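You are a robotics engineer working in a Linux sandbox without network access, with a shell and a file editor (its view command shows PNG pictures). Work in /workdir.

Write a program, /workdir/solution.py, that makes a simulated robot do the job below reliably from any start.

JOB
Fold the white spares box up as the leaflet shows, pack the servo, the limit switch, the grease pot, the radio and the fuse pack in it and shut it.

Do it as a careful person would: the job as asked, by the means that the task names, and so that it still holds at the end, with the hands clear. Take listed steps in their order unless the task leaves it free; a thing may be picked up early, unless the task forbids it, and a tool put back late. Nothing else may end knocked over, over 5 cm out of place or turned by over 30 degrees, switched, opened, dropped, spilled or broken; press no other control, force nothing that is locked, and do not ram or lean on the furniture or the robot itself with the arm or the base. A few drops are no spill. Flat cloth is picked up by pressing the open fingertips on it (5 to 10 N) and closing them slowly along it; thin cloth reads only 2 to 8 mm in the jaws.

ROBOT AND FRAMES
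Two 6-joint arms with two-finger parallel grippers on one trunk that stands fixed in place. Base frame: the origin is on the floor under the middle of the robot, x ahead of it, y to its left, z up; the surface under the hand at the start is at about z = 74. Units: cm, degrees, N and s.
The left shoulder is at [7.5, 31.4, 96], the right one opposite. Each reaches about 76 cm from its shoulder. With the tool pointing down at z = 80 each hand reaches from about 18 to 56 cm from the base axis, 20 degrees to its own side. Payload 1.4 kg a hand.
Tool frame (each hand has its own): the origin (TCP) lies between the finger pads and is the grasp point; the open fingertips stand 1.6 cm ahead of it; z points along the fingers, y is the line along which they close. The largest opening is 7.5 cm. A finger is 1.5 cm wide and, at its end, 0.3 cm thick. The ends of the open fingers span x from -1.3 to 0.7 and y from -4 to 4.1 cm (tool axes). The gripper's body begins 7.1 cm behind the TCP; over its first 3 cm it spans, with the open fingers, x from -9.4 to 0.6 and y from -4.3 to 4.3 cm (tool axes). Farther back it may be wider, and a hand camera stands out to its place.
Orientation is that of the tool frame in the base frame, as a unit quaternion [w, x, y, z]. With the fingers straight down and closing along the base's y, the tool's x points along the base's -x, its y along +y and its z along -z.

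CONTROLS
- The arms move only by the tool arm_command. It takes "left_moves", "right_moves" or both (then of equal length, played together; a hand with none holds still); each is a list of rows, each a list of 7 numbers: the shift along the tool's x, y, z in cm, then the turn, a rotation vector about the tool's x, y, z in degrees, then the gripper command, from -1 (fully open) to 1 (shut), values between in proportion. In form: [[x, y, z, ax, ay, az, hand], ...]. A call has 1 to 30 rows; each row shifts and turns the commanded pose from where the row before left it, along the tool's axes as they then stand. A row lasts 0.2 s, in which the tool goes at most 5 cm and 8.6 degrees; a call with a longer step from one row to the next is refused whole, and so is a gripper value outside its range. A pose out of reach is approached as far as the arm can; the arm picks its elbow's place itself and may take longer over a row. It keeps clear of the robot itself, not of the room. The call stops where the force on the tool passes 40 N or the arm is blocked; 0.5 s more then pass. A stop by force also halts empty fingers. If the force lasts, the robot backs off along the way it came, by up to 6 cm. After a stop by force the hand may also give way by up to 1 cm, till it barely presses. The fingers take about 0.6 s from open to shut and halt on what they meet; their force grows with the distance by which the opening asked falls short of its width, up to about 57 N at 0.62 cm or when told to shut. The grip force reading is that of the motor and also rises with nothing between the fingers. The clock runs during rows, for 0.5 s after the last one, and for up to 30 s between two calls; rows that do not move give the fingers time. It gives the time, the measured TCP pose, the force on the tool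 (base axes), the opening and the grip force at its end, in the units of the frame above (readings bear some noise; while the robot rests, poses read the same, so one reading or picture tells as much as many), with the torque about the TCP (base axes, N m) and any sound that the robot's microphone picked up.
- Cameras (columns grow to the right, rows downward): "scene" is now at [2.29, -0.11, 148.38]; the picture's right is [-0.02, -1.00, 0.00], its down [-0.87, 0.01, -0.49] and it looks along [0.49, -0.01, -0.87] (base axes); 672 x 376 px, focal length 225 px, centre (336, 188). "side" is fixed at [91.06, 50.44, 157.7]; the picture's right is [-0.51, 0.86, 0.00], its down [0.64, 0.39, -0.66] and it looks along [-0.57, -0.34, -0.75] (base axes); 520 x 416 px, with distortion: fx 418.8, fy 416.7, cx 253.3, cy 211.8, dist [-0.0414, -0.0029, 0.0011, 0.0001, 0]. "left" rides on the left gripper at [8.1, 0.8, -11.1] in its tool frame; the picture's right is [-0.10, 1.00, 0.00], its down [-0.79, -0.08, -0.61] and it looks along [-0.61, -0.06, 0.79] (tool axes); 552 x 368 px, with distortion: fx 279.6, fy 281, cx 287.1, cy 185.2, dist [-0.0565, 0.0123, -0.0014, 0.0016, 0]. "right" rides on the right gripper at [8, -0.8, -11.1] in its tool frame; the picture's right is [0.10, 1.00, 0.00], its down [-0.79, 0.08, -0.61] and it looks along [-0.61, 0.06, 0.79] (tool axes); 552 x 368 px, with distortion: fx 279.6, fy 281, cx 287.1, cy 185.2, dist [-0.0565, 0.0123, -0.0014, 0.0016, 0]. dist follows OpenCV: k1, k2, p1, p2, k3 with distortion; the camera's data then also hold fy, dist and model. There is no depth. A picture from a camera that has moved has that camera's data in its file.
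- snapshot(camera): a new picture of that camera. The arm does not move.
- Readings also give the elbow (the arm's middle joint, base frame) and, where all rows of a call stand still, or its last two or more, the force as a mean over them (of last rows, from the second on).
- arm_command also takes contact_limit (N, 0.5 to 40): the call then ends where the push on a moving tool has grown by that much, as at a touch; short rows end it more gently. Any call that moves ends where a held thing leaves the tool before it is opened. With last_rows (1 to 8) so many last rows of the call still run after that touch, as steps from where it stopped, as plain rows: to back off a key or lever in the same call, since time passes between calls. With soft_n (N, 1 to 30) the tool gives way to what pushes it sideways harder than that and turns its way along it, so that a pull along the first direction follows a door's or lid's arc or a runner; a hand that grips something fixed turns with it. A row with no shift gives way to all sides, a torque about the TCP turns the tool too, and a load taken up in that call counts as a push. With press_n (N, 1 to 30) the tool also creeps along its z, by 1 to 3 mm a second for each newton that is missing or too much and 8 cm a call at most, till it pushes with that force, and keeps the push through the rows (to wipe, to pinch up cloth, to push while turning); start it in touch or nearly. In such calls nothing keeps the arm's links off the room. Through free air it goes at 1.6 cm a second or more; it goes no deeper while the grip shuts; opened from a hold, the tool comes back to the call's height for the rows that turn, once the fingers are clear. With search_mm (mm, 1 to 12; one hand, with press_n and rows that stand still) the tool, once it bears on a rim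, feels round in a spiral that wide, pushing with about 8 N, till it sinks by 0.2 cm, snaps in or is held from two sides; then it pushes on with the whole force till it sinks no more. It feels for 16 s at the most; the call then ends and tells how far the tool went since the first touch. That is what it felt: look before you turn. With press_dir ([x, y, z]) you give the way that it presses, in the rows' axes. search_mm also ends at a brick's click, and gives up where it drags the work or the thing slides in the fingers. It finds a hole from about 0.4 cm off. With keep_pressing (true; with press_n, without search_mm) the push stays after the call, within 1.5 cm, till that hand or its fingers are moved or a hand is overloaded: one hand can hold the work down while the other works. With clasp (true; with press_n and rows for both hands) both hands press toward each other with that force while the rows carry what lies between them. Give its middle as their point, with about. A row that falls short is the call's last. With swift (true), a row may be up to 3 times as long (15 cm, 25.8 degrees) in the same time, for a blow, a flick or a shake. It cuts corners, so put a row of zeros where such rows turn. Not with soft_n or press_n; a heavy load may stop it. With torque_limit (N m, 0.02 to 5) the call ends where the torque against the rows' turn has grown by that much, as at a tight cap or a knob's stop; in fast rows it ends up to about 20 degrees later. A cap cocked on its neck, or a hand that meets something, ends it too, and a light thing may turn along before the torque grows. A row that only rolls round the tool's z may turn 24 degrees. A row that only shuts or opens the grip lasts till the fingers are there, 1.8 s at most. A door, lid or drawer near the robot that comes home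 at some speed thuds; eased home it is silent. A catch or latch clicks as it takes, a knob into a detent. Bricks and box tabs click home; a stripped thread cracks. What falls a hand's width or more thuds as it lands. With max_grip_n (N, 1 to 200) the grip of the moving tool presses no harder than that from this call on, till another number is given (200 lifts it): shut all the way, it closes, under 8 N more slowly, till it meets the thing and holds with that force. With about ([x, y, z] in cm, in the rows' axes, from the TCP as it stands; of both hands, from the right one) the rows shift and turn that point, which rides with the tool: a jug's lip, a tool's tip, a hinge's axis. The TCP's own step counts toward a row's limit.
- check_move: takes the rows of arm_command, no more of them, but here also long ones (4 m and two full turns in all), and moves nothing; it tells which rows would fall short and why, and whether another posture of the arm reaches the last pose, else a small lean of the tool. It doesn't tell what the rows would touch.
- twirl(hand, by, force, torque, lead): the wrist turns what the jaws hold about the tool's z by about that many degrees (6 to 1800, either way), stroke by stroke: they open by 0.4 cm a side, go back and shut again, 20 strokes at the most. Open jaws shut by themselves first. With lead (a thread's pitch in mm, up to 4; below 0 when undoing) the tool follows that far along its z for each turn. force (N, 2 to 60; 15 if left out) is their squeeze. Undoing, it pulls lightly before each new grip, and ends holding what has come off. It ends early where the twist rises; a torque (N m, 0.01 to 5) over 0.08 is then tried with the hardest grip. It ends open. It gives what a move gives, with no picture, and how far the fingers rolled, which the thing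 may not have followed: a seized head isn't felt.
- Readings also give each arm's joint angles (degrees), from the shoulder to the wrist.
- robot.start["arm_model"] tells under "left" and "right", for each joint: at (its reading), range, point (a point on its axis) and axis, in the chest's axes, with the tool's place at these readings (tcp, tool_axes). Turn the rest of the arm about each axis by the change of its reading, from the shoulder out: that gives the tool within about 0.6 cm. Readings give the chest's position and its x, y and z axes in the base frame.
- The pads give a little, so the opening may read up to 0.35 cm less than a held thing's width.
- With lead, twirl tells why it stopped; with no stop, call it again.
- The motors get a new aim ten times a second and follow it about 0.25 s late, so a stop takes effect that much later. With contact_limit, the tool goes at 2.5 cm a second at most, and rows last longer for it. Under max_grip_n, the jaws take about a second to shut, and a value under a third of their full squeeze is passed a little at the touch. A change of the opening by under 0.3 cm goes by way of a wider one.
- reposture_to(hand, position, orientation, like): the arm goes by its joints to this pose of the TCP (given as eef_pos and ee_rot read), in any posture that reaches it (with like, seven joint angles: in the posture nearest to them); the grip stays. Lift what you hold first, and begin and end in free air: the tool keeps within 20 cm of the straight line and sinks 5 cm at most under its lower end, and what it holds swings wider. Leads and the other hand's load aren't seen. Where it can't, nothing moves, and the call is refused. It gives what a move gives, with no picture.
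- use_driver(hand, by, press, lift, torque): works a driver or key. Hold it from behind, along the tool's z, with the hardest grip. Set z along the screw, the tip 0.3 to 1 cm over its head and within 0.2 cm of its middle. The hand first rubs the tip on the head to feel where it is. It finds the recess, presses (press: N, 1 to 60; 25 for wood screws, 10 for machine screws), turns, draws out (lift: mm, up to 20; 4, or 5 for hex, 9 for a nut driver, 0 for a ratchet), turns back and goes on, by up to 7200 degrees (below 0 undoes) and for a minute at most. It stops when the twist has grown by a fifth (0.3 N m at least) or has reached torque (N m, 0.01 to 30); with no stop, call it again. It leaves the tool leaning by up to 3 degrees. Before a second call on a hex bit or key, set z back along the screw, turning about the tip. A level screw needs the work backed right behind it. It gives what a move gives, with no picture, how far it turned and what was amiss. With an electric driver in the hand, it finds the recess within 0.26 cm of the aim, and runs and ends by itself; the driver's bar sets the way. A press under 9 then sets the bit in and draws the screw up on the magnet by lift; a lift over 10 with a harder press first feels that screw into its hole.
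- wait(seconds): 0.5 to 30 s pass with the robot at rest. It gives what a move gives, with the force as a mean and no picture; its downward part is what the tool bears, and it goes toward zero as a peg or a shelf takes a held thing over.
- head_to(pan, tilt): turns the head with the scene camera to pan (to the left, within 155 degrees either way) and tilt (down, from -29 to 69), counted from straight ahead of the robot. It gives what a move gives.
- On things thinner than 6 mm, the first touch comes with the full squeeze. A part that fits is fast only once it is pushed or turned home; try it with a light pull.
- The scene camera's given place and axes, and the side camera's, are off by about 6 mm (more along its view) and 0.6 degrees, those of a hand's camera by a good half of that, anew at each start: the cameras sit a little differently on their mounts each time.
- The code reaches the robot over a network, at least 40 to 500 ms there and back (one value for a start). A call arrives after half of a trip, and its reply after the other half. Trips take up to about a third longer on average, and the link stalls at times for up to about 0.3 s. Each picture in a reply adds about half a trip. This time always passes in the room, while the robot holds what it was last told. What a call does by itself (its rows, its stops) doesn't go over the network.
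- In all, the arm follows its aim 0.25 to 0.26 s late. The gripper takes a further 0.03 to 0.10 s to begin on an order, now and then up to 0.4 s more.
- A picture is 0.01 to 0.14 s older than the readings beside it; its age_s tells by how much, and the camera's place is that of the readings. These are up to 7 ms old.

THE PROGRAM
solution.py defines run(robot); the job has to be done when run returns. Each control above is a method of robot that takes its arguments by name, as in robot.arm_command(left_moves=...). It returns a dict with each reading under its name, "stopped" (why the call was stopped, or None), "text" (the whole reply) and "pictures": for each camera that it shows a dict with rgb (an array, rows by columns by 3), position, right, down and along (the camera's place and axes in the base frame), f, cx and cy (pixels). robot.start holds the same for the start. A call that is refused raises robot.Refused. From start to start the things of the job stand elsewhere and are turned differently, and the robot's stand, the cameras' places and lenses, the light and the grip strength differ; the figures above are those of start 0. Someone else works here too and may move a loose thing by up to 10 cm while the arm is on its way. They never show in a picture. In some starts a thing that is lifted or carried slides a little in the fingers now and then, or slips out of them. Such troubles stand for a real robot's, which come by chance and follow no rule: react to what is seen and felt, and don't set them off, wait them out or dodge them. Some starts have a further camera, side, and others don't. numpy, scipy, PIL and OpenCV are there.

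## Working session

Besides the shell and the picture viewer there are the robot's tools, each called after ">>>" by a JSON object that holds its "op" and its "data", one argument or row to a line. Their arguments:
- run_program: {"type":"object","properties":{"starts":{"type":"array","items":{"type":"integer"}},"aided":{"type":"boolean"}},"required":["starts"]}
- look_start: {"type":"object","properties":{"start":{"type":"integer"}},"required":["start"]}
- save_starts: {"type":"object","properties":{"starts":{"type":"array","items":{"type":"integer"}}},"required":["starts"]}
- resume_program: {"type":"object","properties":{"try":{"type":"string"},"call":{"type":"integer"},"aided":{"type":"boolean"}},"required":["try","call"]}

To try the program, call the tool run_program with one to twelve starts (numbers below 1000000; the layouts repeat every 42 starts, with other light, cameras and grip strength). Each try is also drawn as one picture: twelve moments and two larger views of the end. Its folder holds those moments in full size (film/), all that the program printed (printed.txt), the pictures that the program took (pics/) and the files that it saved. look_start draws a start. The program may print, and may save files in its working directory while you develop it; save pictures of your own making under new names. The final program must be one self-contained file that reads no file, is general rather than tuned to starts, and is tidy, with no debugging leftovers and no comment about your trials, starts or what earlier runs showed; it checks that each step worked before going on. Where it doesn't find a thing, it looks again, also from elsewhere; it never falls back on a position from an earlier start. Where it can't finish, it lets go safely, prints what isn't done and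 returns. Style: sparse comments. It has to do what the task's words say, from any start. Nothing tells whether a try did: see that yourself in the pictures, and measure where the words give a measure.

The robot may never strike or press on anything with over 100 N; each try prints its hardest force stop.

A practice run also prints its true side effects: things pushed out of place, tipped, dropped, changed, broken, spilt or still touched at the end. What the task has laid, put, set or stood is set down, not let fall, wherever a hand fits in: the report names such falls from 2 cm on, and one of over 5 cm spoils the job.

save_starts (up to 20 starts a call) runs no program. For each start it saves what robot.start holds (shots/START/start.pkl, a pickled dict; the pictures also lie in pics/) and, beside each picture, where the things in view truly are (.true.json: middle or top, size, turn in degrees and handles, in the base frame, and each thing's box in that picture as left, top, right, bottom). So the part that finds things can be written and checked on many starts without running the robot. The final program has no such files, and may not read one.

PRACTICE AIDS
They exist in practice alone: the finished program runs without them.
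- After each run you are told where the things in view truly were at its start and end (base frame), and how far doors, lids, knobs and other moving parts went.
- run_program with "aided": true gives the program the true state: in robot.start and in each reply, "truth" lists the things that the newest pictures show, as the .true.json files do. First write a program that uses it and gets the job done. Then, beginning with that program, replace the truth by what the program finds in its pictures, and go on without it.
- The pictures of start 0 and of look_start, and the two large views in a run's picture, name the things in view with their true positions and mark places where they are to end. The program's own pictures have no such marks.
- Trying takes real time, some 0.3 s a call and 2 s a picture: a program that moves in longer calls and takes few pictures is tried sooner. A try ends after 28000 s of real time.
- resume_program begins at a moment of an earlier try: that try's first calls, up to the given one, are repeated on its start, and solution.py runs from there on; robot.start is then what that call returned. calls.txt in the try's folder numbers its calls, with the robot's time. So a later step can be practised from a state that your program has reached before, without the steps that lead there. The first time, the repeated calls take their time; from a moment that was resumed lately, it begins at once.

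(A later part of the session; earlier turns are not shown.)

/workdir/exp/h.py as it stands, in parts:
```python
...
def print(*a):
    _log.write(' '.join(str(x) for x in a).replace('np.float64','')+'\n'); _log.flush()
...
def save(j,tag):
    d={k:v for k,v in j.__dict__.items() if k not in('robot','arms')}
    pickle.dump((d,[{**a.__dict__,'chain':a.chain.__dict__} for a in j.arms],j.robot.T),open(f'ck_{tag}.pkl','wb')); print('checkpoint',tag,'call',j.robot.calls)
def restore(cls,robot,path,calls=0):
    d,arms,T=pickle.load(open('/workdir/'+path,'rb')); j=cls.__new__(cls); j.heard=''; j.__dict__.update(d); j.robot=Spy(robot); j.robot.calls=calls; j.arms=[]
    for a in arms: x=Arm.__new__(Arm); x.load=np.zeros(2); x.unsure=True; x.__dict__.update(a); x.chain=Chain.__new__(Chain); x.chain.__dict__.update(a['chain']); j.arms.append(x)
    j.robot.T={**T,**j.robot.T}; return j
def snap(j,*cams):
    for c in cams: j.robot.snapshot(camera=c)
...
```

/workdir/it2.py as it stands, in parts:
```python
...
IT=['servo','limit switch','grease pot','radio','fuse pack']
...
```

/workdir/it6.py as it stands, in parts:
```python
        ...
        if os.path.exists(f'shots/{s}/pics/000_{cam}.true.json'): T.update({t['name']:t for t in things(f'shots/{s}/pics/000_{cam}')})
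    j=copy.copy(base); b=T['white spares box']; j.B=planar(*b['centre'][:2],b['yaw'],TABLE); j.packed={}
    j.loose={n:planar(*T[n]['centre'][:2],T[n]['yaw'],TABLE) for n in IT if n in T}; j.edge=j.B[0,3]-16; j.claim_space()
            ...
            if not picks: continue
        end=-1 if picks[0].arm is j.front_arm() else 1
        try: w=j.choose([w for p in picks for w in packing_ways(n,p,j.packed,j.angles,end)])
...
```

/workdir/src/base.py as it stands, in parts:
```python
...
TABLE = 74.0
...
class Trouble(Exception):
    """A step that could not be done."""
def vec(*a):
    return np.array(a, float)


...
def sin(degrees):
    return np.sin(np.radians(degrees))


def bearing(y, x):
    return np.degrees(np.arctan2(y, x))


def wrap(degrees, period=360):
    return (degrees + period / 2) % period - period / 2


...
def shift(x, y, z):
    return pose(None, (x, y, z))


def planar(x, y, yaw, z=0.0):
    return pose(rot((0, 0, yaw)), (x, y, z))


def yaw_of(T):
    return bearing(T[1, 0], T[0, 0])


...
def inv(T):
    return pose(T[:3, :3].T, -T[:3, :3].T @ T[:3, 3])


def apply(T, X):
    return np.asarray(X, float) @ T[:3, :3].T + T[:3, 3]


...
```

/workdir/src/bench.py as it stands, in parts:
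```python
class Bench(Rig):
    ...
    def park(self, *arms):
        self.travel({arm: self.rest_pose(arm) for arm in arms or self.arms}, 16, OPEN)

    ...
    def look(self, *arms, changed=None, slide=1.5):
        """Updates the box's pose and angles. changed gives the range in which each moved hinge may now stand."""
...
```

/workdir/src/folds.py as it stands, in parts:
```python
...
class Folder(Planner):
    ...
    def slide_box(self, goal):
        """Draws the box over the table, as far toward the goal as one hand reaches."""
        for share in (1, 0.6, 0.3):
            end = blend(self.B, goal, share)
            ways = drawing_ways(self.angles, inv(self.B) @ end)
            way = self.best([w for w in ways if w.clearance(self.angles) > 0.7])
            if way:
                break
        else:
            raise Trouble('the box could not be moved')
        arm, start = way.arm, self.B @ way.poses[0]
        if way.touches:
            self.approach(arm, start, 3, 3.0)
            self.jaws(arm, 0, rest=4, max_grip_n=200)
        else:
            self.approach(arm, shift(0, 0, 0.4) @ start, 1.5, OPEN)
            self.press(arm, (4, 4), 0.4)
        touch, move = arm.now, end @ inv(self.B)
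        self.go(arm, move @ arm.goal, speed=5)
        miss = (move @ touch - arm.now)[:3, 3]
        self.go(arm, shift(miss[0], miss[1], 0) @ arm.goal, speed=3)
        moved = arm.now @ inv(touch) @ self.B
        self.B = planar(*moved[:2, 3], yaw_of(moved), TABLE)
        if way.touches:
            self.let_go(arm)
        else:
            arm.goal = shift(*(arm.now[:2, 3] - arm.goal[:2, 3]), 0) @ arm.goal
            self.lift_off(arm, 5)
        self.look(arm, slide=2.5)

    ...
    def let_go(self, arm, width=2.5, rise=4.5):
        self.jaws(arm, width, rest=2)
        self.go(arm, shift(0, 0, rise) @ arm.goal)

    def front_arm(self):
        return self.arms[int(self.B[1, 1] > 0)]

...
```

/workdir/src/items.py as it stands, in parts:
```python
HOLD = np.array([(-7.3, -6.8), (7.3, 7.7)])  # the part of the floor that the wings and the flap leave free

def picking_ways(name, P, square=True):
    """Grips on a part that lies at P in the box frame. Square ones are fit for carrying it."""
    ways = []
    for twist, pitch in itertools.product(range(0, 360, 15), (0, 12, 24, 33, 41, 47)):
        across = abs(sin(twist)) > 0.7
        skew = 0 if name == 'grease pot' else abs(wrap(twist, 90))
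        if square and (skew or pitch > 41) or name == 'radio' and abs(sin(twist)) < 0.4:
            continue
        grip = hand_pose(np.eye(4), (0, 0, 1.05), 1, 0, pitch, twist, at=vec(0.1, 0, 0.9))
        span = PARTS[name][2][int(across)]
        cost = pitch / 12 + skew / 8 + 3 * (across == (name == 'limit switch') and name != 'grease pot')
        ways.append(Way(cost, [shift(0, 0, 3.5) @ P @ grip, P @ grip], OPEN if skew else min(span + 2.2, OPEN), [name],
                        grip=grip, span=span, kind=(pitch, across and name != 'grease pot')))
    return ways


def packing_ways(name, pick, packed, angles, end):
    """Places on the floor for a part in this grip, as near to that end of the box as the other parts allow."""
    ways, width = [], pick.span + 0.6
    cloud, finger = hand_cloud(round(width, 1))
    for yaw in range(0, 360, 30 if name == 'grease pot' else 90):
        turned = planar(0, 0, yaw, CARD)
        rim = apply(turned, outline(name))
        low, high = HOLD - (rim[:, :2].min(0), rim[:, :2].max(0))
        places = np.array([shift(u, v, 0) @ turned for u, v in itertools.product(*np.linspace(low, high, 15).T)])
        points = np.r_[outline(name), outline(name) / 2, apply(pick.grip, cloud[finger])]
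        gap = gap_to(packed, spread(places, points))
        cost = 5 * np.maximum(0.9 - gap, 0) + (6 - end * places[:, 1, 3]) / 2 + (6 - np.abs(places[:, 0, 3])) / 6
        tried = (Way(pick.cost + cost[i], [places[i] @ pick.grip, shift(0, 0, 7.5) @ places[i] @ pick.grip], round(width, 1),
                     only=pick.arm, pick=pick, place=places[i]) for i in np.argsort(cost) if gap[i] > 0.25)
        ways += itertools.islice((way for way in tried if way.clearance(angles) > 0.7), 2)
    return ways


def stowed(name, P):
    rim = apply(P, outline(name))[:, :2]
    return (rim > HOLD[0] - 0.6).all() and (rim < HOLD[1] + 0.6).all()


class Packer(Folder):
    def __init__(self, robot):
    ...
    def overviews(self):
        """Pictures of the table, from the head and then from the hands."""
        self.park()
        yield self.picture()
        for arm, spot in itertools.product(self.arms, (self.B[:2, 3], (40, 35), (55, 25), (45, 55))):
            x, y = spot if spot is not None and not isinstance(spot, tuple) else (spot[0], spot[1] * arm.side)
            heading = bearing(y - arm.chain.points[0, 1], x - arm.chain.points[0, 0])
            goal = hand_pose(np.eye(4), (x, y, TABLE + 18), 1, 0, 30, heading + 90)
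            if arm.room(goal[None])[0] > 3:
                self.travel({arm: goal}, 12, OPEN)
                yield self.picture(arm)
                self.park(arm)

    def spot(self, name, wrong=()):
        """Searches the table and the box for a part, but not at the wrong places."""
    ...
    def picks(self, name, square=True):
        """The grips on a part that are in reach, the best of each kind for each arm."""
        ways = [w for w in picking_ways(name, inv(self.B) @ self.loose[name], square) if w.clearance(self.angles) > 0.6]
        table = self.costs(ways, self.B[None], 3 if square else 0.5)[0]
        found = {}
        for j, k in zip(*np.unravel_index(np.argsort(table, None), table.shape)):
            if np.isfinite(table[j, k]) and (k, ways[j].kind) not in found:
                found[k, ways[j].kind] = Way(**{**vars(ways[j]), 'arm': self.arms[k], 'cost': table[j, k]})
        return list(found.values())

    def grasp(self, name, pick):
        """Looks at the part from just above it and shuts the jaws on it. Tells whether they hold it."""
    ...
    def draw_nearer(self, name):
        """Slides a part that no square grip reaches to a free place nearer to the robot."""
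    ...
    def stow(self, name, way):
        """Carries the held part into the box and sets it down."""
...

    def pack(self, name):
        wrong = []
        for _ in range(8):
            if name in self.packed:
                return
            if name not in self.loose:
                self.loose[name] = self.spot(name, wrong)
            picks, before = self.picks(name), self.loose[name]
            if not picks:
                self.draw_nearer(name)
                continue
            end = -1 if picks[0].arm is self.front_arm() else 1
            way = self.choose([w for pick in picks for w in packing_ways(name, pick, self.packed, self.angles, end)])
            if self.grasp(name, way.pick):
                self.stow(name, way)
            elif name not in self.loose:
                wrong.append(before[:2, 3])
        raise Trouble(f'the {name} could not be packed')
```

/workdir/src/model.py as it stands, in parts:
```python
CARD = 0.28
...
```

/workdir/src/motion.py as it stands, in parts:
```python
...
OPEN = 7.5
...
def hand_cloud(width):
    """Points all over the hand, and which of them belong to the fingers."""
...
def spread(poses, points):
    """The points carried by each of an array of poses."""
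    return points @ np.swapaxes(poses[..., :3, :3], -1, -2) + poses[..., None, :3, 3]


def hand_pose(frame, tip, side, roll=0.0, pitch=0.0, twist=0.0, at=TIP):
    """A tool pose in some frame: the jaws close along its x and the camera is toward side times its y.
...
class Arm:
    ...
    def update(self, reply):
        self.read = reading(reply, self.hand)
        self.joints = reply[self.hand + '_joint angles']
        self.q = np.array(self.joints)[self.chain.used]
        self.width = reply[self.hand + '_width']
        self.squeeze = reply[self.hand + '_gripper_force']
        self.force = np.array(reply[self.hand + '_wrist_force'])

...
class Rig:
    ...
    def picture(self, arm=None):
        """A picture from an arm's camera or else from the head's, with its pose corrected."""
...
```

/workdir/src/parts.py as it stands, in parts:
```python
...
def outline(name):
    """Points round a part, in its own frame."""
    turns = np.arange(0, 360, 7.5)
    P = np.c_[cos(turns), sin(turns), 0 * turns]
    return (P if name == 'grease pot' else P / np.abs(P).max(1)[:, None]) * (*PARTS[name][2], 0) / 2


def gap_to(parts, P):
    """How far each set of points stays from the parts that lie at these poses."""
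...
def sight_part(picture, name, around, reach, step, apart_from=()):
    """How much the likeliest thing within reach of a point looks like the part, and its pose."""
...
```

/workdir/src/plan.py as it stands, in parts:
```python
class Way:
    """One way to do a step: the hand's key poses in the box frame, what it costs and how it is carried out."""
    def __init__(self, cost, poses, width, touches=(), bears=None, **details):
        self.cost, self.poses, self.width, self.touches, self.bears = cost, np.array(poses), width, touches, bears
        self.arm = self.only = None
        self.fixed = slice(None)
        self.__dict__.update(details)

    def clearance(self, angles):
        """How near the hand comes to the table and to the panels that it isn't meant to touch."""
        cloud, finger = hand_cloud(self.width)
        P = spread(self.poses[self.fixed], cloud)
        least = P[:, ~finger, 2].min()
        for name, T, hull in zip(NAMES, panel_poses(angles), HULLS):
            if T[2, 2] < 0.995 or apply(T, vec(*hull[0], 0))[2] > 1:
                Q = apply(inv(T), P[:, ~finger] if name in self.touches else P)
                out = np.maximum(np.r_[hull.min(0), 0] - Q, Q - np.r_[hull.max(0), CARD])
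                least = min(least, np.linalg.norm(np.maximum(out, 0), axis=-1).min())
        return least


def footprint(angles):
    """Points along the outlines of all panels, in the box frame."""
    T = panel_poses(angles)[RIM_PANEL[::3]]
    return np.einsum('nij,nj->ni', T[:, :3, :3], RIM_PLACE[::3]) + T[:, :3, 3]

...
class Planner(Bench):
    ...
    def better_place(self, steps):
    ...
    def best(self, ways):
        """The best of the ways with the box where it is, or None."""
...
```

```bash
cd /workdir && python3 - <<'E'
s=open('src/items.py').read()
old=s[s.index("def picking_ways"):s.index("def stowed")]
s=s.replace(old,'''def picking_ways(name, P, square=True):
    """Grips on a part that lies at P in the box frame. Square ones are fit for carrying it."""
    ways = []
    for twist, pitch in itertools.product(range(0, 360, 15), (-15, 0, 12, 24, 33, 41, 45, 50)):
        across = abs(sin(twist)) > 0.7 or name == 'grease pot'
        skew = 0 if name == 'grease pot' else abs(wrap(twist, 90))
        if square and (skew or pitch > 41) or name == 'radio' and abs(sin(twist)) < 0.4:
            continue
        grip = hand_pose(np.eye(4), (0, 0, 1.05 + 0.4 * (pitch > 45)), 1, 0, pitch, twist, at=vec(0.1, 0, 0.9 + 0.7 * (pitch > 45)))
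        span = PARTS[name][2][int(across)]
        cost = abs(pitch) / 12 + skew / 8 + 2 * (across == (name == 'limit switch'))
        ways.append(Way(cost, [shift(0, 0, 3.5) @ P @ grip, P @ grip], OPEN if skew else min(span + 2.2, OPEN), [name],
                        grip=grip, span=span, kind=(pitch, across)))
    return ways


def packing_ways(name, pick, packed, angles, end):
    """Places on the floor for a part in this grip. The pot goes in the middle, the others in the corners at that end."""
    ways, width = [], round(pick.span + 0.6, 1)
    cloud, finger = hand_cloud(width)
    middle = shift(0, 0.4 + 0.9 * end, 0)
    for yaw in range(0, 360, 30 if name == 'grease pot' else 90):
        turned = planar(0, 0, yaw, CARD)
        rim = apply(turned, outline(name))
        low, high = HOLD - (rim[:, :2].min(0), rim[:, :2].max(0))
        grid = np.array(list(itertools.product(*np.linspace(low, high, 21).T)))
        places = np.array([shift(u, v, 0) @ turned for u, v in grid])
        gap = gap_to(packed, spread(places, np.r_[outline(name), outline(name) / 2, apply(pick.grip, cloud[finger])]))
        if name == 'grease pot':
            cost = 1.5 * np.linalg.norm(grid - middle[:2, 3], axis=1)
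        else:
            cost = 1.5 * (high[0] - np.abs(grid[:, 0]) + np.abs(grid[:, 1] - (high if end > 0 else low)[1]))
        cost += 8 * np.maximum(0.7 - gap, 0)
        tried = (Way(pick.cost + cost[i], [places[i] @ pick.grip, shift(0, 0, 7.5) @ places[i] @ pick.grip], width,
                     only=pick.arm, margin=0.3, pick=pick, place=places[i]) for i in np.argsort(cost)[:120] if gap[i] > 0.15)
        ways += itertools.islice((way for way in tried if way.clear(angles)), 2)
    return ways


''')
s=s.replace("if w.clearance(self.angles) > 0.6]","if w.clearance(self.angles) > 0.5]")
open('src/items.py','w').write(s)
s=open('src/plan.py').read()
s=s.replace("        self.fixed = slice(None)\n","        self.fixed, self.margin = slice(None), 0.7\n")
s=s.replace("        return least\n\n\ndef footprint","        return least\n\n    def clear(self, angles):\n        return self.clearance(angles) > self.margin\n\n\ndef footprint")
s=s.replace("if w.clearance(self.angles) > 0.7]","if w.clear(self.angles)]")
open('src/plan.py','w').write(s)
s=open('src/folds.py').read()
s=s.replace("if w.clearance(self.angles) > 0.7]","if w.clear(self.angles)]")
open('src/folds.py','w').write(s)
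s=open('it6.py').read()
s=s.replace("end=-1 if picks[0].arm is j.front_arm() else 1","end=-1 if (n in IT[:3])==(j.front_arm().hand=='right') else 1").replace("j.B=planar(*b['centre'][:2],b['yaw'],TABLE)","j.B=planar(min(b['centre'][0],45),b['centre'][1],b['yaw']-20,TABLE)")
open('it6.py','w').write(s)
E
(python3 it6.py $(seq 0 2 41) > v/o1.txt 2>&1 &); timeout 550 python3 it6.py $(seq 1 2 41) > v/o2.txt 2>&1; sleep 8; cat v/o1.txt v/o2.txt | sed 's/np.//'
```

```text
0 B(38,10,-2) | ser r0 -4.6,-4.0 g9.0 | lim r24 5.1,-4.2 g4.8 | gre r24 0.5,0.4 g0.9 | rad l12 -3.1,5.4 g1.2 | fus l0 4.4,5.0 g0.7 6s
2 B(45,4,-18) | ser r0 -4.6,-4.0 g9.0 | lim r24 5.2,-4.1 g5.0 | gre r33 0.5,0.4 g0.9 | rad l0 -3.1,5.4 g1.2 | fus l24 4.6,4.8 g0.8 4s
4 B(45,12,-32) | ser l24 -4.6,-4.0 g9.0 | lim r24 4.1,-4.7 g3.8 | gre r33 0.5,0.4 g0.9 | rad l0 -3.1,5.4 g1.2 | fuse  FAR(66,47) (45, True_) | fus l33 4.1,4.8 g0.3 6s
6 B(45,-5,-19) | ser r0 -4.6,-4.0 g9.0 | lim r0 4.2,-4.6 g4.0 | gre r0 0.5,0.5 g0.9 | radio FAR(73,31) (50, True_) | rad l41 -5.0,3.5 g1.0 | fus l24 4.6,4.8 g0.8 6s
8 B(38,-1,-12) | ser r0 -4.6,-4.0 g9.0 | lim r0 4.2,-4.6 g4.0 | gre r0 0.5,0.4 g0.9 | rad l0 -3.1,5.4 g1.2 | fus l12 4.6,4.8 g0.8 7s
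10 B(43,5,-6) | ser r0 -4.6,-4.0 g9.0 | lim r24 5.1,-4.2 g4.8 | gre r24 0.5,0.4 g0.9 | rad l0 -3.1,5.4 g1.2 | fus l0 4.4,5.0 g0.7 7s
12 B(45,-12,-26) | ser r0 -4.6,-4.0 g9.0 | lim r0 4.2,-4.6 g4.0 | gre r0 0.5,0.4 g0.9 | rad l0 -5.0,3.5 g1.0 | fus l33 4.4,4.1 g0.2 5s
14 B(44,0,9) | ser r0 -4.6,-4.0 g9.0 | lim r24 5.1,-4.2 g4.8 | gre r24 0.5,0.4 g0.9 | rad l0 -3.1,5.4 g1.2 | fus l12 4.6,4.8 g0.8 5s
16 B(45,-14,-25) | ser r0 -4.6,-4.0 g9.0 | lim r0 4.2,-4.6 g4.0 | gre r24 0.5,0.4 g0.9 | rad l24 -3.1,5.4 g1.2 | fus r33 4.1,4.8 g0.3 6s
18 B(45,0,-18) | ser r0 -4.6,-4.0 g9.0 | lim r12 4.6,-4.2 g4.3 | gre r12 0.5,0.4 g0.8 | rad l0 -3.1,5.4 g1.2 | fus l24 4.6,4.8 g0.8 8s
20 B(42,-7,12) | ser r0 -4.6,-4.0 g9.0 | lim r0 4.2,-4.6 g4.0 | gre r-15 0.5,0.5 g0.9 | rad l12 -3.1,5.4 g1.2 | fus l12 4.4,5.0 g0.7 6s
22 B(38,5,-24) | ser r-15 4.6,-4.0 g9.0 | lim r0 -5.1,-4.2 g4.8 | gre r33 -0.5,0.4 g0.9 | rad l0 -5.0,3.5 g0.7 | fus l0 4.4,5.0 g1.5 6s
24 B(45,6,-45) | ser r0 -4.6,-4.0 g9.0 | lim r24 5.1,-4.2 g4.8 | gre r24 0.5,0.4 g0.9 | rad l0 -3.1,5.4 g1.2 | fus l0 4.4,5.0 g0.7 5s
26 B(43,-4,-27) | ser r-15 -4.6,-4.0 g9.0 | lim r33 4.2,-4.6 g4.0 | gre r0 0.5,0.4 g0.9 | rad l0 -5.0,3.5 g1.0 | fus l24 4.6,4.8 g0.8 5s
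28 B(40,-4,-30) | ser r0 -4.6,-4.0 g9.0 | lim r0 4.2,-4.6 g4.0 | gre r0 0.5,0.4 g0.9 | rad l33 3.1,6.0 g1.8 | fus l0 -5.0,5.0 g2.0 6s
30 B(33,10,-7) | ser r0 -4.5,-4.1 g9.0 | lim r12 4.6,-4.2 g4.6 | gre r0 0.5,0.4 g0.8 | rad l0 -3.1,5.4 g1.2 | fus l0 4.4,5.0 g0.7 6s
32 B(43,2,-46) | ser r0 -4.6,-4.0 g9.0 | lim r0 5.1,-4.2 g4.8 | gre r0 0.5,-0.1 g0.6 | rad l0 -3.1,5.4 g1.7 | fus l24 4.6,4.8 g0.8 6s
34 B(45,-8,-9) | servo FAR(73,-33) (50, True_) | ser r41 -4.5,-4.1 g9.0 | lim r24 5.1,-4.2 g5.1 | gre r0 0.5,-0.1 g0.7 | rad l12 -3.1,5.4 g1.7 | fus l41 4.4,5.0 g1.0 3s
36 B(42,-5,-9) | ser r0 -4.6,-4.0 g9.0 | lim r0 4.2,-4.6 g4.0 | gre r0 0.5,0.4 g0.9 | rad l0 -3.1,5.4 g1.2 | fus l24 5.5,4.1 g1.2 5s
38 B(38,-2,-24) | ser r0 -4.6,-4.0 g9.0 | lim r-15 5.1,-4.2 g4.8 | gre r24 0.5,0.4 g0.9 | rad l0 -3.1,5.4 g1.2 | fus l0 4.4,5.0 g0.7 4s
40 B(45,3,-35) | ser r41 -4.5,-4.1 g9.0 | lim r0 5.1,-4.2 g5.1 | gre r24 0.5,-0.1 g0.7 | rad l0 -5.0,3.5 g0.7 | fus l24 4.6,4.8 g1.3 4s
1 B(42,4,-32) | ser r0 4.6,-4.0 g9.0 | lim r0 -5.2,-4.1 g5.0 | gre r0 -0.5,-0.1 g0.6 | rad l0 -3.1,5.4 g1.7 | fus l12 4.4,4.1 g1.3 5s
3 B(43,-4,-35) | ser r0 -4.6,-4.0 g9.0 | lim r41 4.2,-4.1 g4.0 | gre r0 0.0,1.0 g0.9 | rad l0 -5.0,3.5 g1.0 | fus l24 4.6,4.8 g0.7 5s
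5 B(39,-7,-37) | ser r0 -4.6,-4.0 g9.0 | lim r0 4.2,-4.6 g4.0 | gre r0 0.5,0.4 g0.9 | rad l0 -5.0,3.5 g1.0 | fus l24 4.6,4.8 g0.8 6s
7 B(45,3,3) | ser r0 -4.6,-4.0 g9.0 | lim r24 5.1,-4.2 g4.8 | gre r33 0.5,0.4 g0.9 | rad l0 -3.1,5.4 g1.2 | fus l33 4.4,5.0 g0.7 5s
9 B(45,7,13) | ser r12 -4.6,-4.0 g9.0 | limit FAR(74,-16) (50, False) | lim r41 3.6,-4.2 g3.3 | gre r24 0.0,1.0 g0.9 | rad l0 -5.0,3.5 g1.0 | fus l12 4.4,5.0 g0.8 6s
11 B(45,6,-4) | servo FAR(71,-11) (50, True_) | ser r41 -4.1,-4.0 g9.0 | lim r24 5.2,-4.1 g4.5 | gre r41 0.0,1.0 g0.7 | rad l0 -5.0,3.5 g1.0 | fus l33 3.7,5.9 g1.2 3s
13 B(42,2,-2) | ser r33 -4.6,-4.0 g9.0 | lim r12 4.6,-4.2 g4.3 | gre r0 0.5,0.5 g0.8 | rad l0 -3.1,5.4 g1.2 | fus l12 4.6,4.8 g0.8 6s
15 B(45,6,-8) | ser r12 -4.6,-4.0 g9.0 | lim r24 5.1,-4.2 g4.8 | gre r24 0.5,0.4 g0.9 | rad l0 -3.1,5.4 g1.2 | fus l24 4.6,4.8 g0.8 7s
17 B(36,8,5) | ser r0 -4.6,-4.0 g9.0 | lim r12 4.6,-4.2 g4.3 | gre r0 0.5,0.4 g0.8 | rad l0 -3.1,5.4 g1.2 | fus l12 4.6,4.8 g0.8 6s
19 B(45,10,-21) | ser r12 -4.5,-4.1 g9.0 | lim r24 4.1,-4.7 g4.1 | gre l0 0.5,0.4 g0.9 | rad l0 -3.1,5.4 g1.2 | fus l0 4.4,5.0 g0.7 7s
21 B(41,3,-11) | ser r0 -4.6,-4.0 g9.0 | lim l12 4.6,-4.2 g4.3 | gre r0 0.5,0.4 g0.8 | rad l0 -3.1,5.4 g1.2 | fus l0 4.4,5.0 g0.7 8s
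23 B(45,2,-3) | ser r41 -4.5,-4.1 g9.0 | lim r24 5.1,-4.2 g5.1 | gre r24 0.5,-0.1 g0.7 | rad l0 -3.1,5.4 g1.7 | fus l12 4.6,4.8 g0.8 5s
25 B(36,10,-34) | ser r0 -4.6,-4.0 g9.0 | lim r0 5.1,-4.2 g4.8 | gre r0 0.5,-0.1 g0.6 | rad l0 -3.1,5.4 g1.7 | fus l24 4.6,4.8 g0.8 6s
27 B(45,5,-31) | ser r0 -4.6,-4.0 g9.0 | lim r41 4.1,-3.7 g3.8 | gre r24 0.0,1.0 g0.8 | rad l33 -5.0,3.5 g1.0 | fus l24 4.6,4.8 g0.7 5s
29 B(41,9,-5) | ser r0 -4.6,-4.0 g9.0 | lim r24 5.1,-4.2 g4.8 | gre r24 0.5,0.4 g0.9 | rad l0 -3.1,5.4 g1.2 | fus l0 4.4,5.0 g0.7 6s
31 B(45,15,16) | ser r24 -4.6,-4.0 g9.0 | limit FAR(69,-13) (50, False) | lim r41 3.6,-4.1 g3.4 | gre l24 0.0,1.0 g0.9 | rad l12 -5.0,3.5 g1.0 | fus l24 4.4,5.0 g0.8 6s
33 B(45,19,161) | ser r41 -4.5,5.0 g9.0 | lim r33 4.2,5.5 g4.3 | gre r41 0.5,1.0 g0.5 | rad l41 3.1,-4.5 g1.7 | fus l41 -3.8,-3.6 g0.9 3s
35 B(45,12,-37) | ser l12 -4.6,-4.0 g9.0 | lim r24 4.2,-4.6 g4.0 | gre r33 0.5,0.4 g0.9 | rad l0 -3.1,5.4 g1.2 | fuse pack NOWAY 6s
37 B(44,0,-39) | ser r0 4.6,-4.0 g9.0 | lim r12 -5.1,-4.2 g4.8 | gre r0 -0.5,0.4 g0.9 | rad l33 3.1,6.0 g1.8 | fus l0 -4.9,5.0 g1.1 5s
39 B(45,4,-40) | ser r0 -4.6,-4.0 g9.0 | lim r0 5.1,-4.2 g4.8 | greas FAR(73,-16) (50, True_) | gre r41 0.5,0.4 g0.9 | rad l24 -3.1,5.4 g1.2 | fus l24 4.6,4.8 g0.8 5s
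41 B(36,4,-10) | ser r33 -4.1,-4.5 g9.0 | lim r0 4.2,-4.6 g3.5 | gre r0 0.0,0.4 g0.7 | rad l0 -3.1,5.4 g1.2 | fus l0 4.4,5.0 g1.1 5s
```

```bash
cd /workdir && python3 - <<'E'
s=open('src/items.py').read()
old=s[s.index("        for arm, spot in itertools"):s.index("            heading = bearing(y - arm")]
s=s.replace(old,'''        for k, arm in itertools.product(range(4), self.arms):
            x, y = (self.B[:2, 3], (40, 30 * arm.side), (55, 20 * arm.side), (50, 50 * arm.side))[k]
''')
old=s[s.index("    def pack(self"):]
s=s.replace(old,'''    def packing_way(self, name):
        """The best way to pick a part up and put it in, or None."""
        ways = []
        for pick in self.picks(name):
            end = -1 if pick.arm is self.front_arm() else 1
            if name != 'grease pot' and sum(end * T[1, 3] > 2.5 for T in self.packed.values()) > 1:
                end = -end
            ways += packing_ways(name, pick, self.packed, self.angles, end)
        if ways and not self.best(ways) and (goal := self.better_place([ways])) is not None:
            self.slide_box(goal)
        return self.best(ways) if ways else None

    def pack(self, name):
        wrong = []
        for _ in range(8):
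            if name not in self.loose:
                self.loose[name] = self.spot(name, wrong)
            before, way = self.loose[name], self.packing_way(name)
            if not way:
                self.draw_nearer(name)
            elif self.grasp(name, way.pick):
                self.stow(name, way)
            elif name not in self.loose:
                wrong.append(before[:2, 3])
            if name in self.packed:
                return
        raise Trouble(f'the {name} could not be packed')
''')
open('src/items.py','w').write(s)
E
cat >> exp/h.py <<'E'

def truly(j,n):
    t=j.robot.T.get(n)
    if not t: return ''
    p=apply(inv(j.B),t['centre']); return f"true {t['centre']} yaw {t['yaw']} tilt {t.get('tilt')} box({p[0]:.1f},{p[1]:.1f})"
_close=Packer.close_look
def _close2(j,arm,name,P):
    m,Q=sight_part(j.picture(arm),name,P[:2,3],12,0.15)
    print(f"[{j.robot.calls}] close {arm.hand} {name} merit {m:.2f} ({Q[0,3]:.1f},{Q[1,3]:.1f},{yaw_of(Q):.0f}) exp ({P[0,3]:.1f},{P[1,3]:.1f},{yaw_of(P):.0f})",truly(j,name))
    return Q if m>0.55 else None
Packer.close_look=_close2
E
cat > exp/e34.py <<'E'
@guarded
def run(robot):
    j=restore(Packer,robot,'runs/060_start13/ck_hoisted.pkl',783); L,R=j.arms; j.packed={}; j.loose={}
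    for a in j.arms: a.update(j.robot.last)
    j.let_go(R,3.0); R.busy=False; j.watch=('back',)
    j.park(); j.look()
    for n in PARTS: j.loose[n]=j.spot(n); print(n,j.loose[n][:2,3],truly(j,n))
    for n in PARTS:
        j.pack(n); print('packed',n,j.packed[n][:2,3])
    j.park(); j.look(); save(j,'packed'); snap(j,'side')
E
./b2 exp/e34.py
```

```text
(no output)
```

>>> {"op": "resume_program", "data": {
  "try": "060_start13",
  "call": 783,
  "aided": true
}}

```text
start 13: the program ran to its end; ended at 1507 s after 112 calls; force stops 1, the hardest at 45 N; side effects: none; picture: runs/062_start13/film.png
truly, at the start (base frame, cm): white spares box middle [41.7, 1.5, 74.1], turned 18.0 degrees; servo middle [62.0, -21.9, 75.0], turned 0.0 degrees; white spares box inside top [41.7, 1.7, 74.3], turned 18.0 degrees; limit switch middle [46.9, -24.4, 74.9], turned -113.0 degrees; grease pot middle [27.3, -25.6, 75.2], turned -82.0 degrees; radio middle [28.4, 48.6, 75.0], turned -118.0 degrees; fuse pack middle [50.3, 37.4, 75.1], turned 163.0 degrees; white spares box left front ear middle [34.8, -13.0, 74.1], turned to -0.0 degrees (shut 90.0, open 0.0); white spares box wall top middle [46.1, -12.2, 74.1], turned to -0.0 degrees (shut 90.0, open 0.0); white spares box inner wall middle [47.0, -14.8, 74.1], turned to 0.0 degrees (shut 90.0, open 0.0); white spares box front wall middle [45.3, -9.5, 74.1], turned to -0.0 degrees (shut 90.0, open 0.0); white spares box left side middle [31.2, -1.8, 74.1], turned to 0.0 degrees (shut 90.0, open 0.0); line sensor middle [34.0, -36.5, 75.8], turned -90.0 degrees; long spacer middle [45.0, -36.4, 76.3], turned -90.0 degrees; white spares box lid flap middle [31.6, 33.3, 74.1], turned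 to 0.0 degrees (shut 90.0, open 0.0); white spares box right front ear middle [55.9, -6.3, 74.1], turned to -0.0 degrees (shut 90.0, open 0.0)
truly, at the end (base frame, cm): white spares box middle [27.0, -4.9, 74.1], turned 4.0 degrees; servo middle [33.1, -5.9, 75.3], turned 19.0 degrees; white spares box inside top [27.0, -4.7, 74.3], turned 4.0 degrees; limit switch middle [43.3, -7.0, 74.9], turned -10.0 degrees; grease pot middle [45.8, -3.0, 75.2], turned 27.0 degrees; radio middle [28.4, 48.6, 75.0], turned -118.0 degrees; fuse pack middle [50.3, 38.0, 75.1], turned 169.0 degrees; battery cell middle [33.5, -48.0, 75.7], turned -90.0 degrees; gear motor middle [33.0, -54.5, 75.9], turned -90.0 degrees; battery cell middle [33.5, -42.5, 75.7], turned -90.0 degrees; line sensor middle [34.0, -36.5, 75.8], turned -90.0 degrees; parts board middle [38.5, -46.5, 75.0], turned -90.0 degrees; rover wheel middle [44.0, -55.5, 77.6], turned -172.0 degrees; white spares box lid flap middle [25.1, 25.7, 80.1], turned to 90.2 degrees (shut 90.0, open 0.0); long spacer middle [45.0, -49.0, 76.3], turned -90.0 degrees; long spacer middle [45.0, -44.8, 76.3], turned -90.0 degrees
truly, parts that move: white spares box left front ear turns from 90 (shut) to 0 (open) degrees: -0 at the start, -0 to 89.7 on the way, 89.7 at the end; white spares box wall top turns from 90 (shut) to 0 (open) degrees: -0 at the start, -0 to 75.5 on the way, 74 at the end; white spares box inner wall turns from 90 (shut) to 0 (open) degrees: 0 at the start, 0 to 104.8 on the way, 104.8 at the end; white spares box front wall turns from 90 (shut) to 0 (open) degrees: -0 at the start, -0 to 89.8 on the way, 89.7 at the end; white spares box left side turns from 90 (shut) to 0 (open) degrees: 0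 at the start, 0 to 88.7 on the way, 88.4 at the end; white spares box lid flap turns from 90 (shut) to 0 (open) degrees: 0 at the start, 0 to 90.2 on the way, 90.2 at the end; white spares box right front ear turns from 90 (shut) to 0 (open) degrees: -0 at the start, -0 to 89.6 on the way, 89.6 at the end; white spares box right side turns from 90 (shut) to 0 (open) degrees: 90.3 at the start, 88 to 91.6 on the way, 88.4 at the end
```

```bash
cd /workdir && ./lg; cut -c1-150 runs/062_start13/trace.txt | sed -n 1,70p; ./show -q '[:16]'
```

```text
/workdir/runs/062_start13
[787 8r] look   B=(37.0,0.6,-20.3) true(38.0,0.5,-21) back=12/16? lid=4/-1? flap=89/90? wing+=87/86? wing-=85/86? share 0.93
servo [ 61.21 -21.65] true [62.0, -21.9, 75.0] yaw 0.0 tilt 0 box(31.3,-12.5)
limit switch [ 45.61 -24.05] true [46.9, -24.4, 74.9] yaw -113.0 tilt 0 box(18.0,-20.0)
grease pot [ 26.41 -25.25] true [27.3, -25.6, 75.2] yaw -82.0 tilt 0 box(0.0,-28.0)
radio [27.31 49.15] true [28.4, 48.6, 75.0] yaw -118.0 tilt 0 box(-24.7,42.0)
fuse pack [48.91 38.35] true [50.3, 38.0, 75.1] yaw 169.0 tilt 0 box(-0.5,39.6)
[799] close right servo merit 0.91 (60.8,-22.1,4) exp (61.2,-21.7,0) true [62.0, -21.9, 75.0] yaw 0.0 tilt 0 box(31.3,-12.5)
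[817] close right servo merit 0.55 (40.9,-4.4,160) exp (39.9,-4.7,-20) true [41.4, -4.3, 75.3] yaw -22.0 tilt 0 box(5.8,-3.1)
[822] close right servo merit 1.60 (40.4,-4.4,160) exp (39.9,-4.3,160) true [41.4, -4.3, 75.3] yaw -22.0 tilt 0 box(5.8,-3.1)
[830] close right servo merit 1.63 (34.2,0.8,160) exp (34.3,0.8,160) true [35.5, 0.7, 75.3] yaw -20.0 tilt 0 box(-1.4,-0.5)
packed servo [-2.72 -0.8 ]
[833] close right limit switch merit 0.97 (45.4,-24.0,68) exp (45.6,-24.1,75) true [46.9, -24.4, 74.9] yaw -113.0 tilt 0 box(18.0,-20.0)
[851] close right limit switch merit 1.32 (39.7,-4.5,152) exp (39.3,-5.1,160) true [40.3, -4.4, 75.4] yaw -19.0 tilt 15 box(4.8,-3.6)
packed limit switch [ 4.26 -3.87]
[853] close right grease pot merit 1.44 (26.3,-25.5,100) exp (26.4,-25.3,105) true [27.3, -25.6, 75.2] yaw -82.0 tilt 0 box(0.0,-28.0)
   !! 863 stopped in row 4 (right hand): the force on the tool passed its limit at 45 N (the readings are from after the []
[867] close right grease pot merit -0.00 (24.6,-14.6,176) exp (40.6,1.4,10) true [45.7, -3.2, 75.3] yaw -7.0 tilt 176 box(9.5,-0.6)
   ♪ 875 ['heard: thud']
STOP Trouble the grease pot was not found
784 let_go<<module>        16,-1?,90?,86?,86?,87,92 |r p-0.2,-8.9,3.43 e-0.0,-0.1,-0.2 w2.97 g0 F1,3,-1 
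785 let_go<<module>        16,-1?,90?,86?,86?,87,92 |r p0.1,-8.6,7.64 e0.2,0.3,-0.5 w2.97 g0 F-0,-0,-4 
786 travel<park            16? |r p5.9,-49.9,22.92 e0.2,-0.1,-0.1 w7.49 g0 F6,-2,2 
788 travel<park            16? 
790 travel<park            16? |r p5.8,-49.9,22.92 e0.1,-0.1,-0.1 w7.49 g0 F4,-2,0 
792 travel<park            16? 
794 travel<park            16? 
796 travel<park            16? 
798 travel<hover           16? |r p30.2,-12.4,4.23 e-0.4,0.1,0.3 w6.80 g0 F-0,-0,3 
800 grasp<pack             16? |r p30.0,-13.2,2.26 e-0.4,-0.3,-0.4 w6.80 g0 F9,5,-2 
801 settle<grasp           16? |r p31.0,-12.7,3.21 e0.7,0.3,0.6 w6.80 g0 F-10,-6,1 
802 settle<grasp           16? |r p29.6,-13.4,2.01 e-0.7,-0.5,-0.6 w6.80 g0 F11,5,-2 
803 settle<grasp           16? |r p31.1,-12.5,3.29 e0.7,0.4,0.6 w6.80 g0 F-11,-5,1 
804 grasp<pack             16? |r p30.6,-12.7,0.97 e0.3,0.2,0.5 w6.80 g0 F-11,-6,1 
805 settle<grasp           16? |r p30.3,-13.0,0.17 e-0.0,-0.1,-0.3 w6.80 g0 F9,5,-1 
806 settle<grasp           16? |r p30.6,-12.8,0.39 e0.2,0.1,-0.0 w6.80 g0 F-4,-1,-1 
807 settle<grasp           16? |r p30.2,-13.0,0.30 e-0.1,-0.1,-0.1 w6.80 g0 F11,6,-3 
808 grasp<pack             16? |r p30.5,-12.8,0.57 e0.1,0.2,0.1 w3.55 g26 F-2,-2,-0 
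809 travel<stow            16 |r p4.5,-4.2,8.35 e-0.3,-0.2,0.1 w3.55 g26 F0,-1,3 
810 stow<pack              16 |r p4.5,-4.3,3.95 e-0.3,-0.3,0.2 w3.55 g26 F0,0,2 
811 settle<stow            16 |r p4.8,-3.9,3.61 e0.1,0.1,-0.1 w3.55 g26 F-3,-6,1 
812 stow<pack              16 |r p4.8,-4.0,0.93 e-0.0,-0.0,0.3 w3.55 g26 F-4,-5,11 
813 settle<stow            16 |r p4.8,-4.0,0.86 e0.0,-0.0,0.2 w3.55 g26 F-3,-2,16 
814 stow<pack              16 |r p4.9,-3.8,0.35 e0.1,0.2,-0.3 w4.52 g0 F-1,-1,3 
815 stow<pack              16 |r p5.0,-3.7,7.33 e0.3,0.3,-0.9 w4.52 g0 F1,1,-3 
816 stow<pack              16 |r p4.8,-3.9,7.45 e0.1,0.1,-0.8 w7.49 g0 F3,7,-1 
818 travel<park            16? |r p5.8,-50.1,23.04 e0.2,-0.3,0.0 w7.49 g0 F3,-2,0 
820 travel<hover           16 |r p8.3,-8.5,13.28 e-0.2,-0.1,-0.0 w7.49 g0 F-5,-7,-1 
821 travel<hover           16 |r p4.5,-3.8,4.12 e-0.1,-0.1,0.1 w7.49 g0 F-2,0,3 
823 grasp<draw_nearer      16 |r p5.0,-3.8,2.77 e-0.2,-0.2,0.1 w7.49 g0 F-1,-5,1 
824 settle<grasp           16 |r p5.2,-3.5,2.64 e0.0,0.1,-0.0 w7.49 g0 F-3,-5,2 
825 grasp<draw_nearer      16 |r p5.1,-3.5,0.52 e-0.0,0.1,0.0 w7.49 g0 F-1,1,3 
826 grasp<draw_nearer      16 |r p5.3,-3.5,0.47 e0.1,0.1,-0.0 w5.11 g26 F-2,0,4 
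827 draw_nearer<pack       16 |r p-1.8,-0.6,0.59 e0.5,0.4,0.1 w5.11 g27 F-0,-8,3 
828 let_go<draw_nearer     16 |r p-1.8,-0.6,0.66 e0.6,0.4,0.2 w7.51 g0 F1,-1,1 
829 let_go<draw_nearer     16 |r p-2.1,-0.6,3.60 e0.3,0.3,-0.4 w7.51 g0 F1,1,-3 
831 travel<hover           16? |r p14.7,-17.9,11.72 e0.3,-0.2,0.0 w6.41 g0 F-5,-3,-0 
832 travel<hover           16? |r p16.5,-20.5,4.14 e-0.0,-0.3,0.2 w6.41 g0 F-0,-1,2 
834 grasp<pack             16? |r p16.1,-20.5,2.75 e-0.2,-0.3,0.1 w6.41 g0 F0,1,1 
835 settle<grasp           16? |r p16.5,-20.1,2.59 e0.2,0.1,-0.0 w6.41 g0 F-7,-3,2 
836 settle<grasp           16? |r p16.2,-20.3,2.44 e-0.1,-0.0,-0.2 w6.41 g0 F6,3,-1 
837 grasp<pack             16? |r p16.2,-20.3,0.51 e-0.1,-0.1,0.1 w6.41 g0 F-0,-0,3 
838 grasp<pack             16? |r p16.2,-20.2,0.42 e-0.1,-0.0,-0.0 w4.16 g26 F-7,-3,4 
839 travel<stow            16 |r p4.1,-5.0,8.52 e-0.0,-0.3,0.3 w4.16 g26 F-0,0,2 
840 stow<pack              16 |r p3.9,-5.3,5.25 e-0.2,-0.6,1.5 w4.16 g26 F0,1,25 
841 settle<stow            16 |r p4.8,-5.4,4.43 e0.6,-0.7,0.7 w4.16 g28 F3,1,28 
842 settle<stow            19 |r p4.0,-3.7,2.59 e-0.1,1.0,-1.1 w4.16 g27 F-3,-9,1 
843 settle<stow            19 |r p4.1,-4.3,3.16 e-0.1,0.4,-0.5 w4.16 g28 F5,8,-3 
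844 stow<pack              20 |r p4.1,-4.4,1.36 e-0.0,0.3,0.8 w4.16 g28 F-2,-4,15 
845 settle<stow            20 |r p4.1,-4.5,1.06 e-0.1,0.2,0.5 w4.16 g27 F1,5,21 
846 settle<stow            20 |r p4.1,-4.6,0.86 e-0.1,0.1,0.3 w4.16 g26 F0,6,26 
847 settle<stow            20 |r p4.1,-4.6,0.83 e-0.0,0.1,0.2 w4.16 g26 F-1,2,25 
848 stow<pack              20 |r p4.3,-4.3,1.34 e0.1,0.4,0.7 w5.17 g0 F-0,-0,1 
849 stow<pack              21 |r p4.1,-4.8,6.61 e-0.1,-0.1,-1.6 w5.17 g0 F-0,-0,-3 
850 stow<pack              21 |r p4.0,-5.0,6.67 e-0.1,-0.3,-1.5 w7.50 g0 F4,6,-2 
852 travel<hover           20 |r p-1.0,-28.3,4.10 e-0.1,-0.2,0.2 w6.41 g0 F-1,0,2 
854 grasp<pack             20 |r p-1.0,-28.5,2.81 e-0.1,-0.2,0.2 w6.41 g0 F-1,0,2 
855 grasp<pack             20 |r p-1.2,-28.5,0.58 e-0.3,-0.1,0.2 w6.41 g0 F-1,-0,3 
856 settle<grasp           20 |r p-0.9,-28.3,0.35 e0.1,0.0,-0.1 w6.41 g0 F-4,-2,2 
857 grasp<pack             20 |r p-0.7,-28.3,0.34 e0.2,0.0,-0.1 w2.33 g31 F1,2,0 
858 travel<stow            21 |r p3.0,1.7,8.24 e-0.0,-0.3,0.0 w2.33 g31 F1,2,1 
859 stow<pack              20 |r p3.1,1.6,4.98 e0.1,-0.4,1.3 w2.33 g31 F6,-1,20 
860 settle<stow            20 |r p2.9,1.4,4.42 e-0.1,-0.6,0.7 w2.33 g31 F4,-8,29 
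861 settle<stow            20 |r p2.9,1.5,4.47 e-0.1,-0.5,0.8 w2.33 g31 F5,-9,30 
862 settle<stow            20 |r p2.9,1.6,4.59 e-0.1,-0.4,0.9 w2.33 g31 F4,-8,28 
863 stow<pack              20 |r p3.1,1.7,5.04 e0.1,-0.3,4.4 w2.33 g31 F3,-3,12 STOP 
864 stow<pack              20 |r p3.2,1.7,5.20 e0.1,0.0,0.2 w3.32 g1 F5,7,1 
865 stow<pack              20 |r p2.8,1.9,7.02 e-0.3,-0.1,-1.2 w3.33 g1 F7,8,-1 
866 stow<pack              20 |r p2.6,1.6,7.08 e-0.4,-0.4,-1.1 w7.47 g0 F6,9,-1 
868 pin_aim<travel         20 
/workdir/runs/062_start13
```

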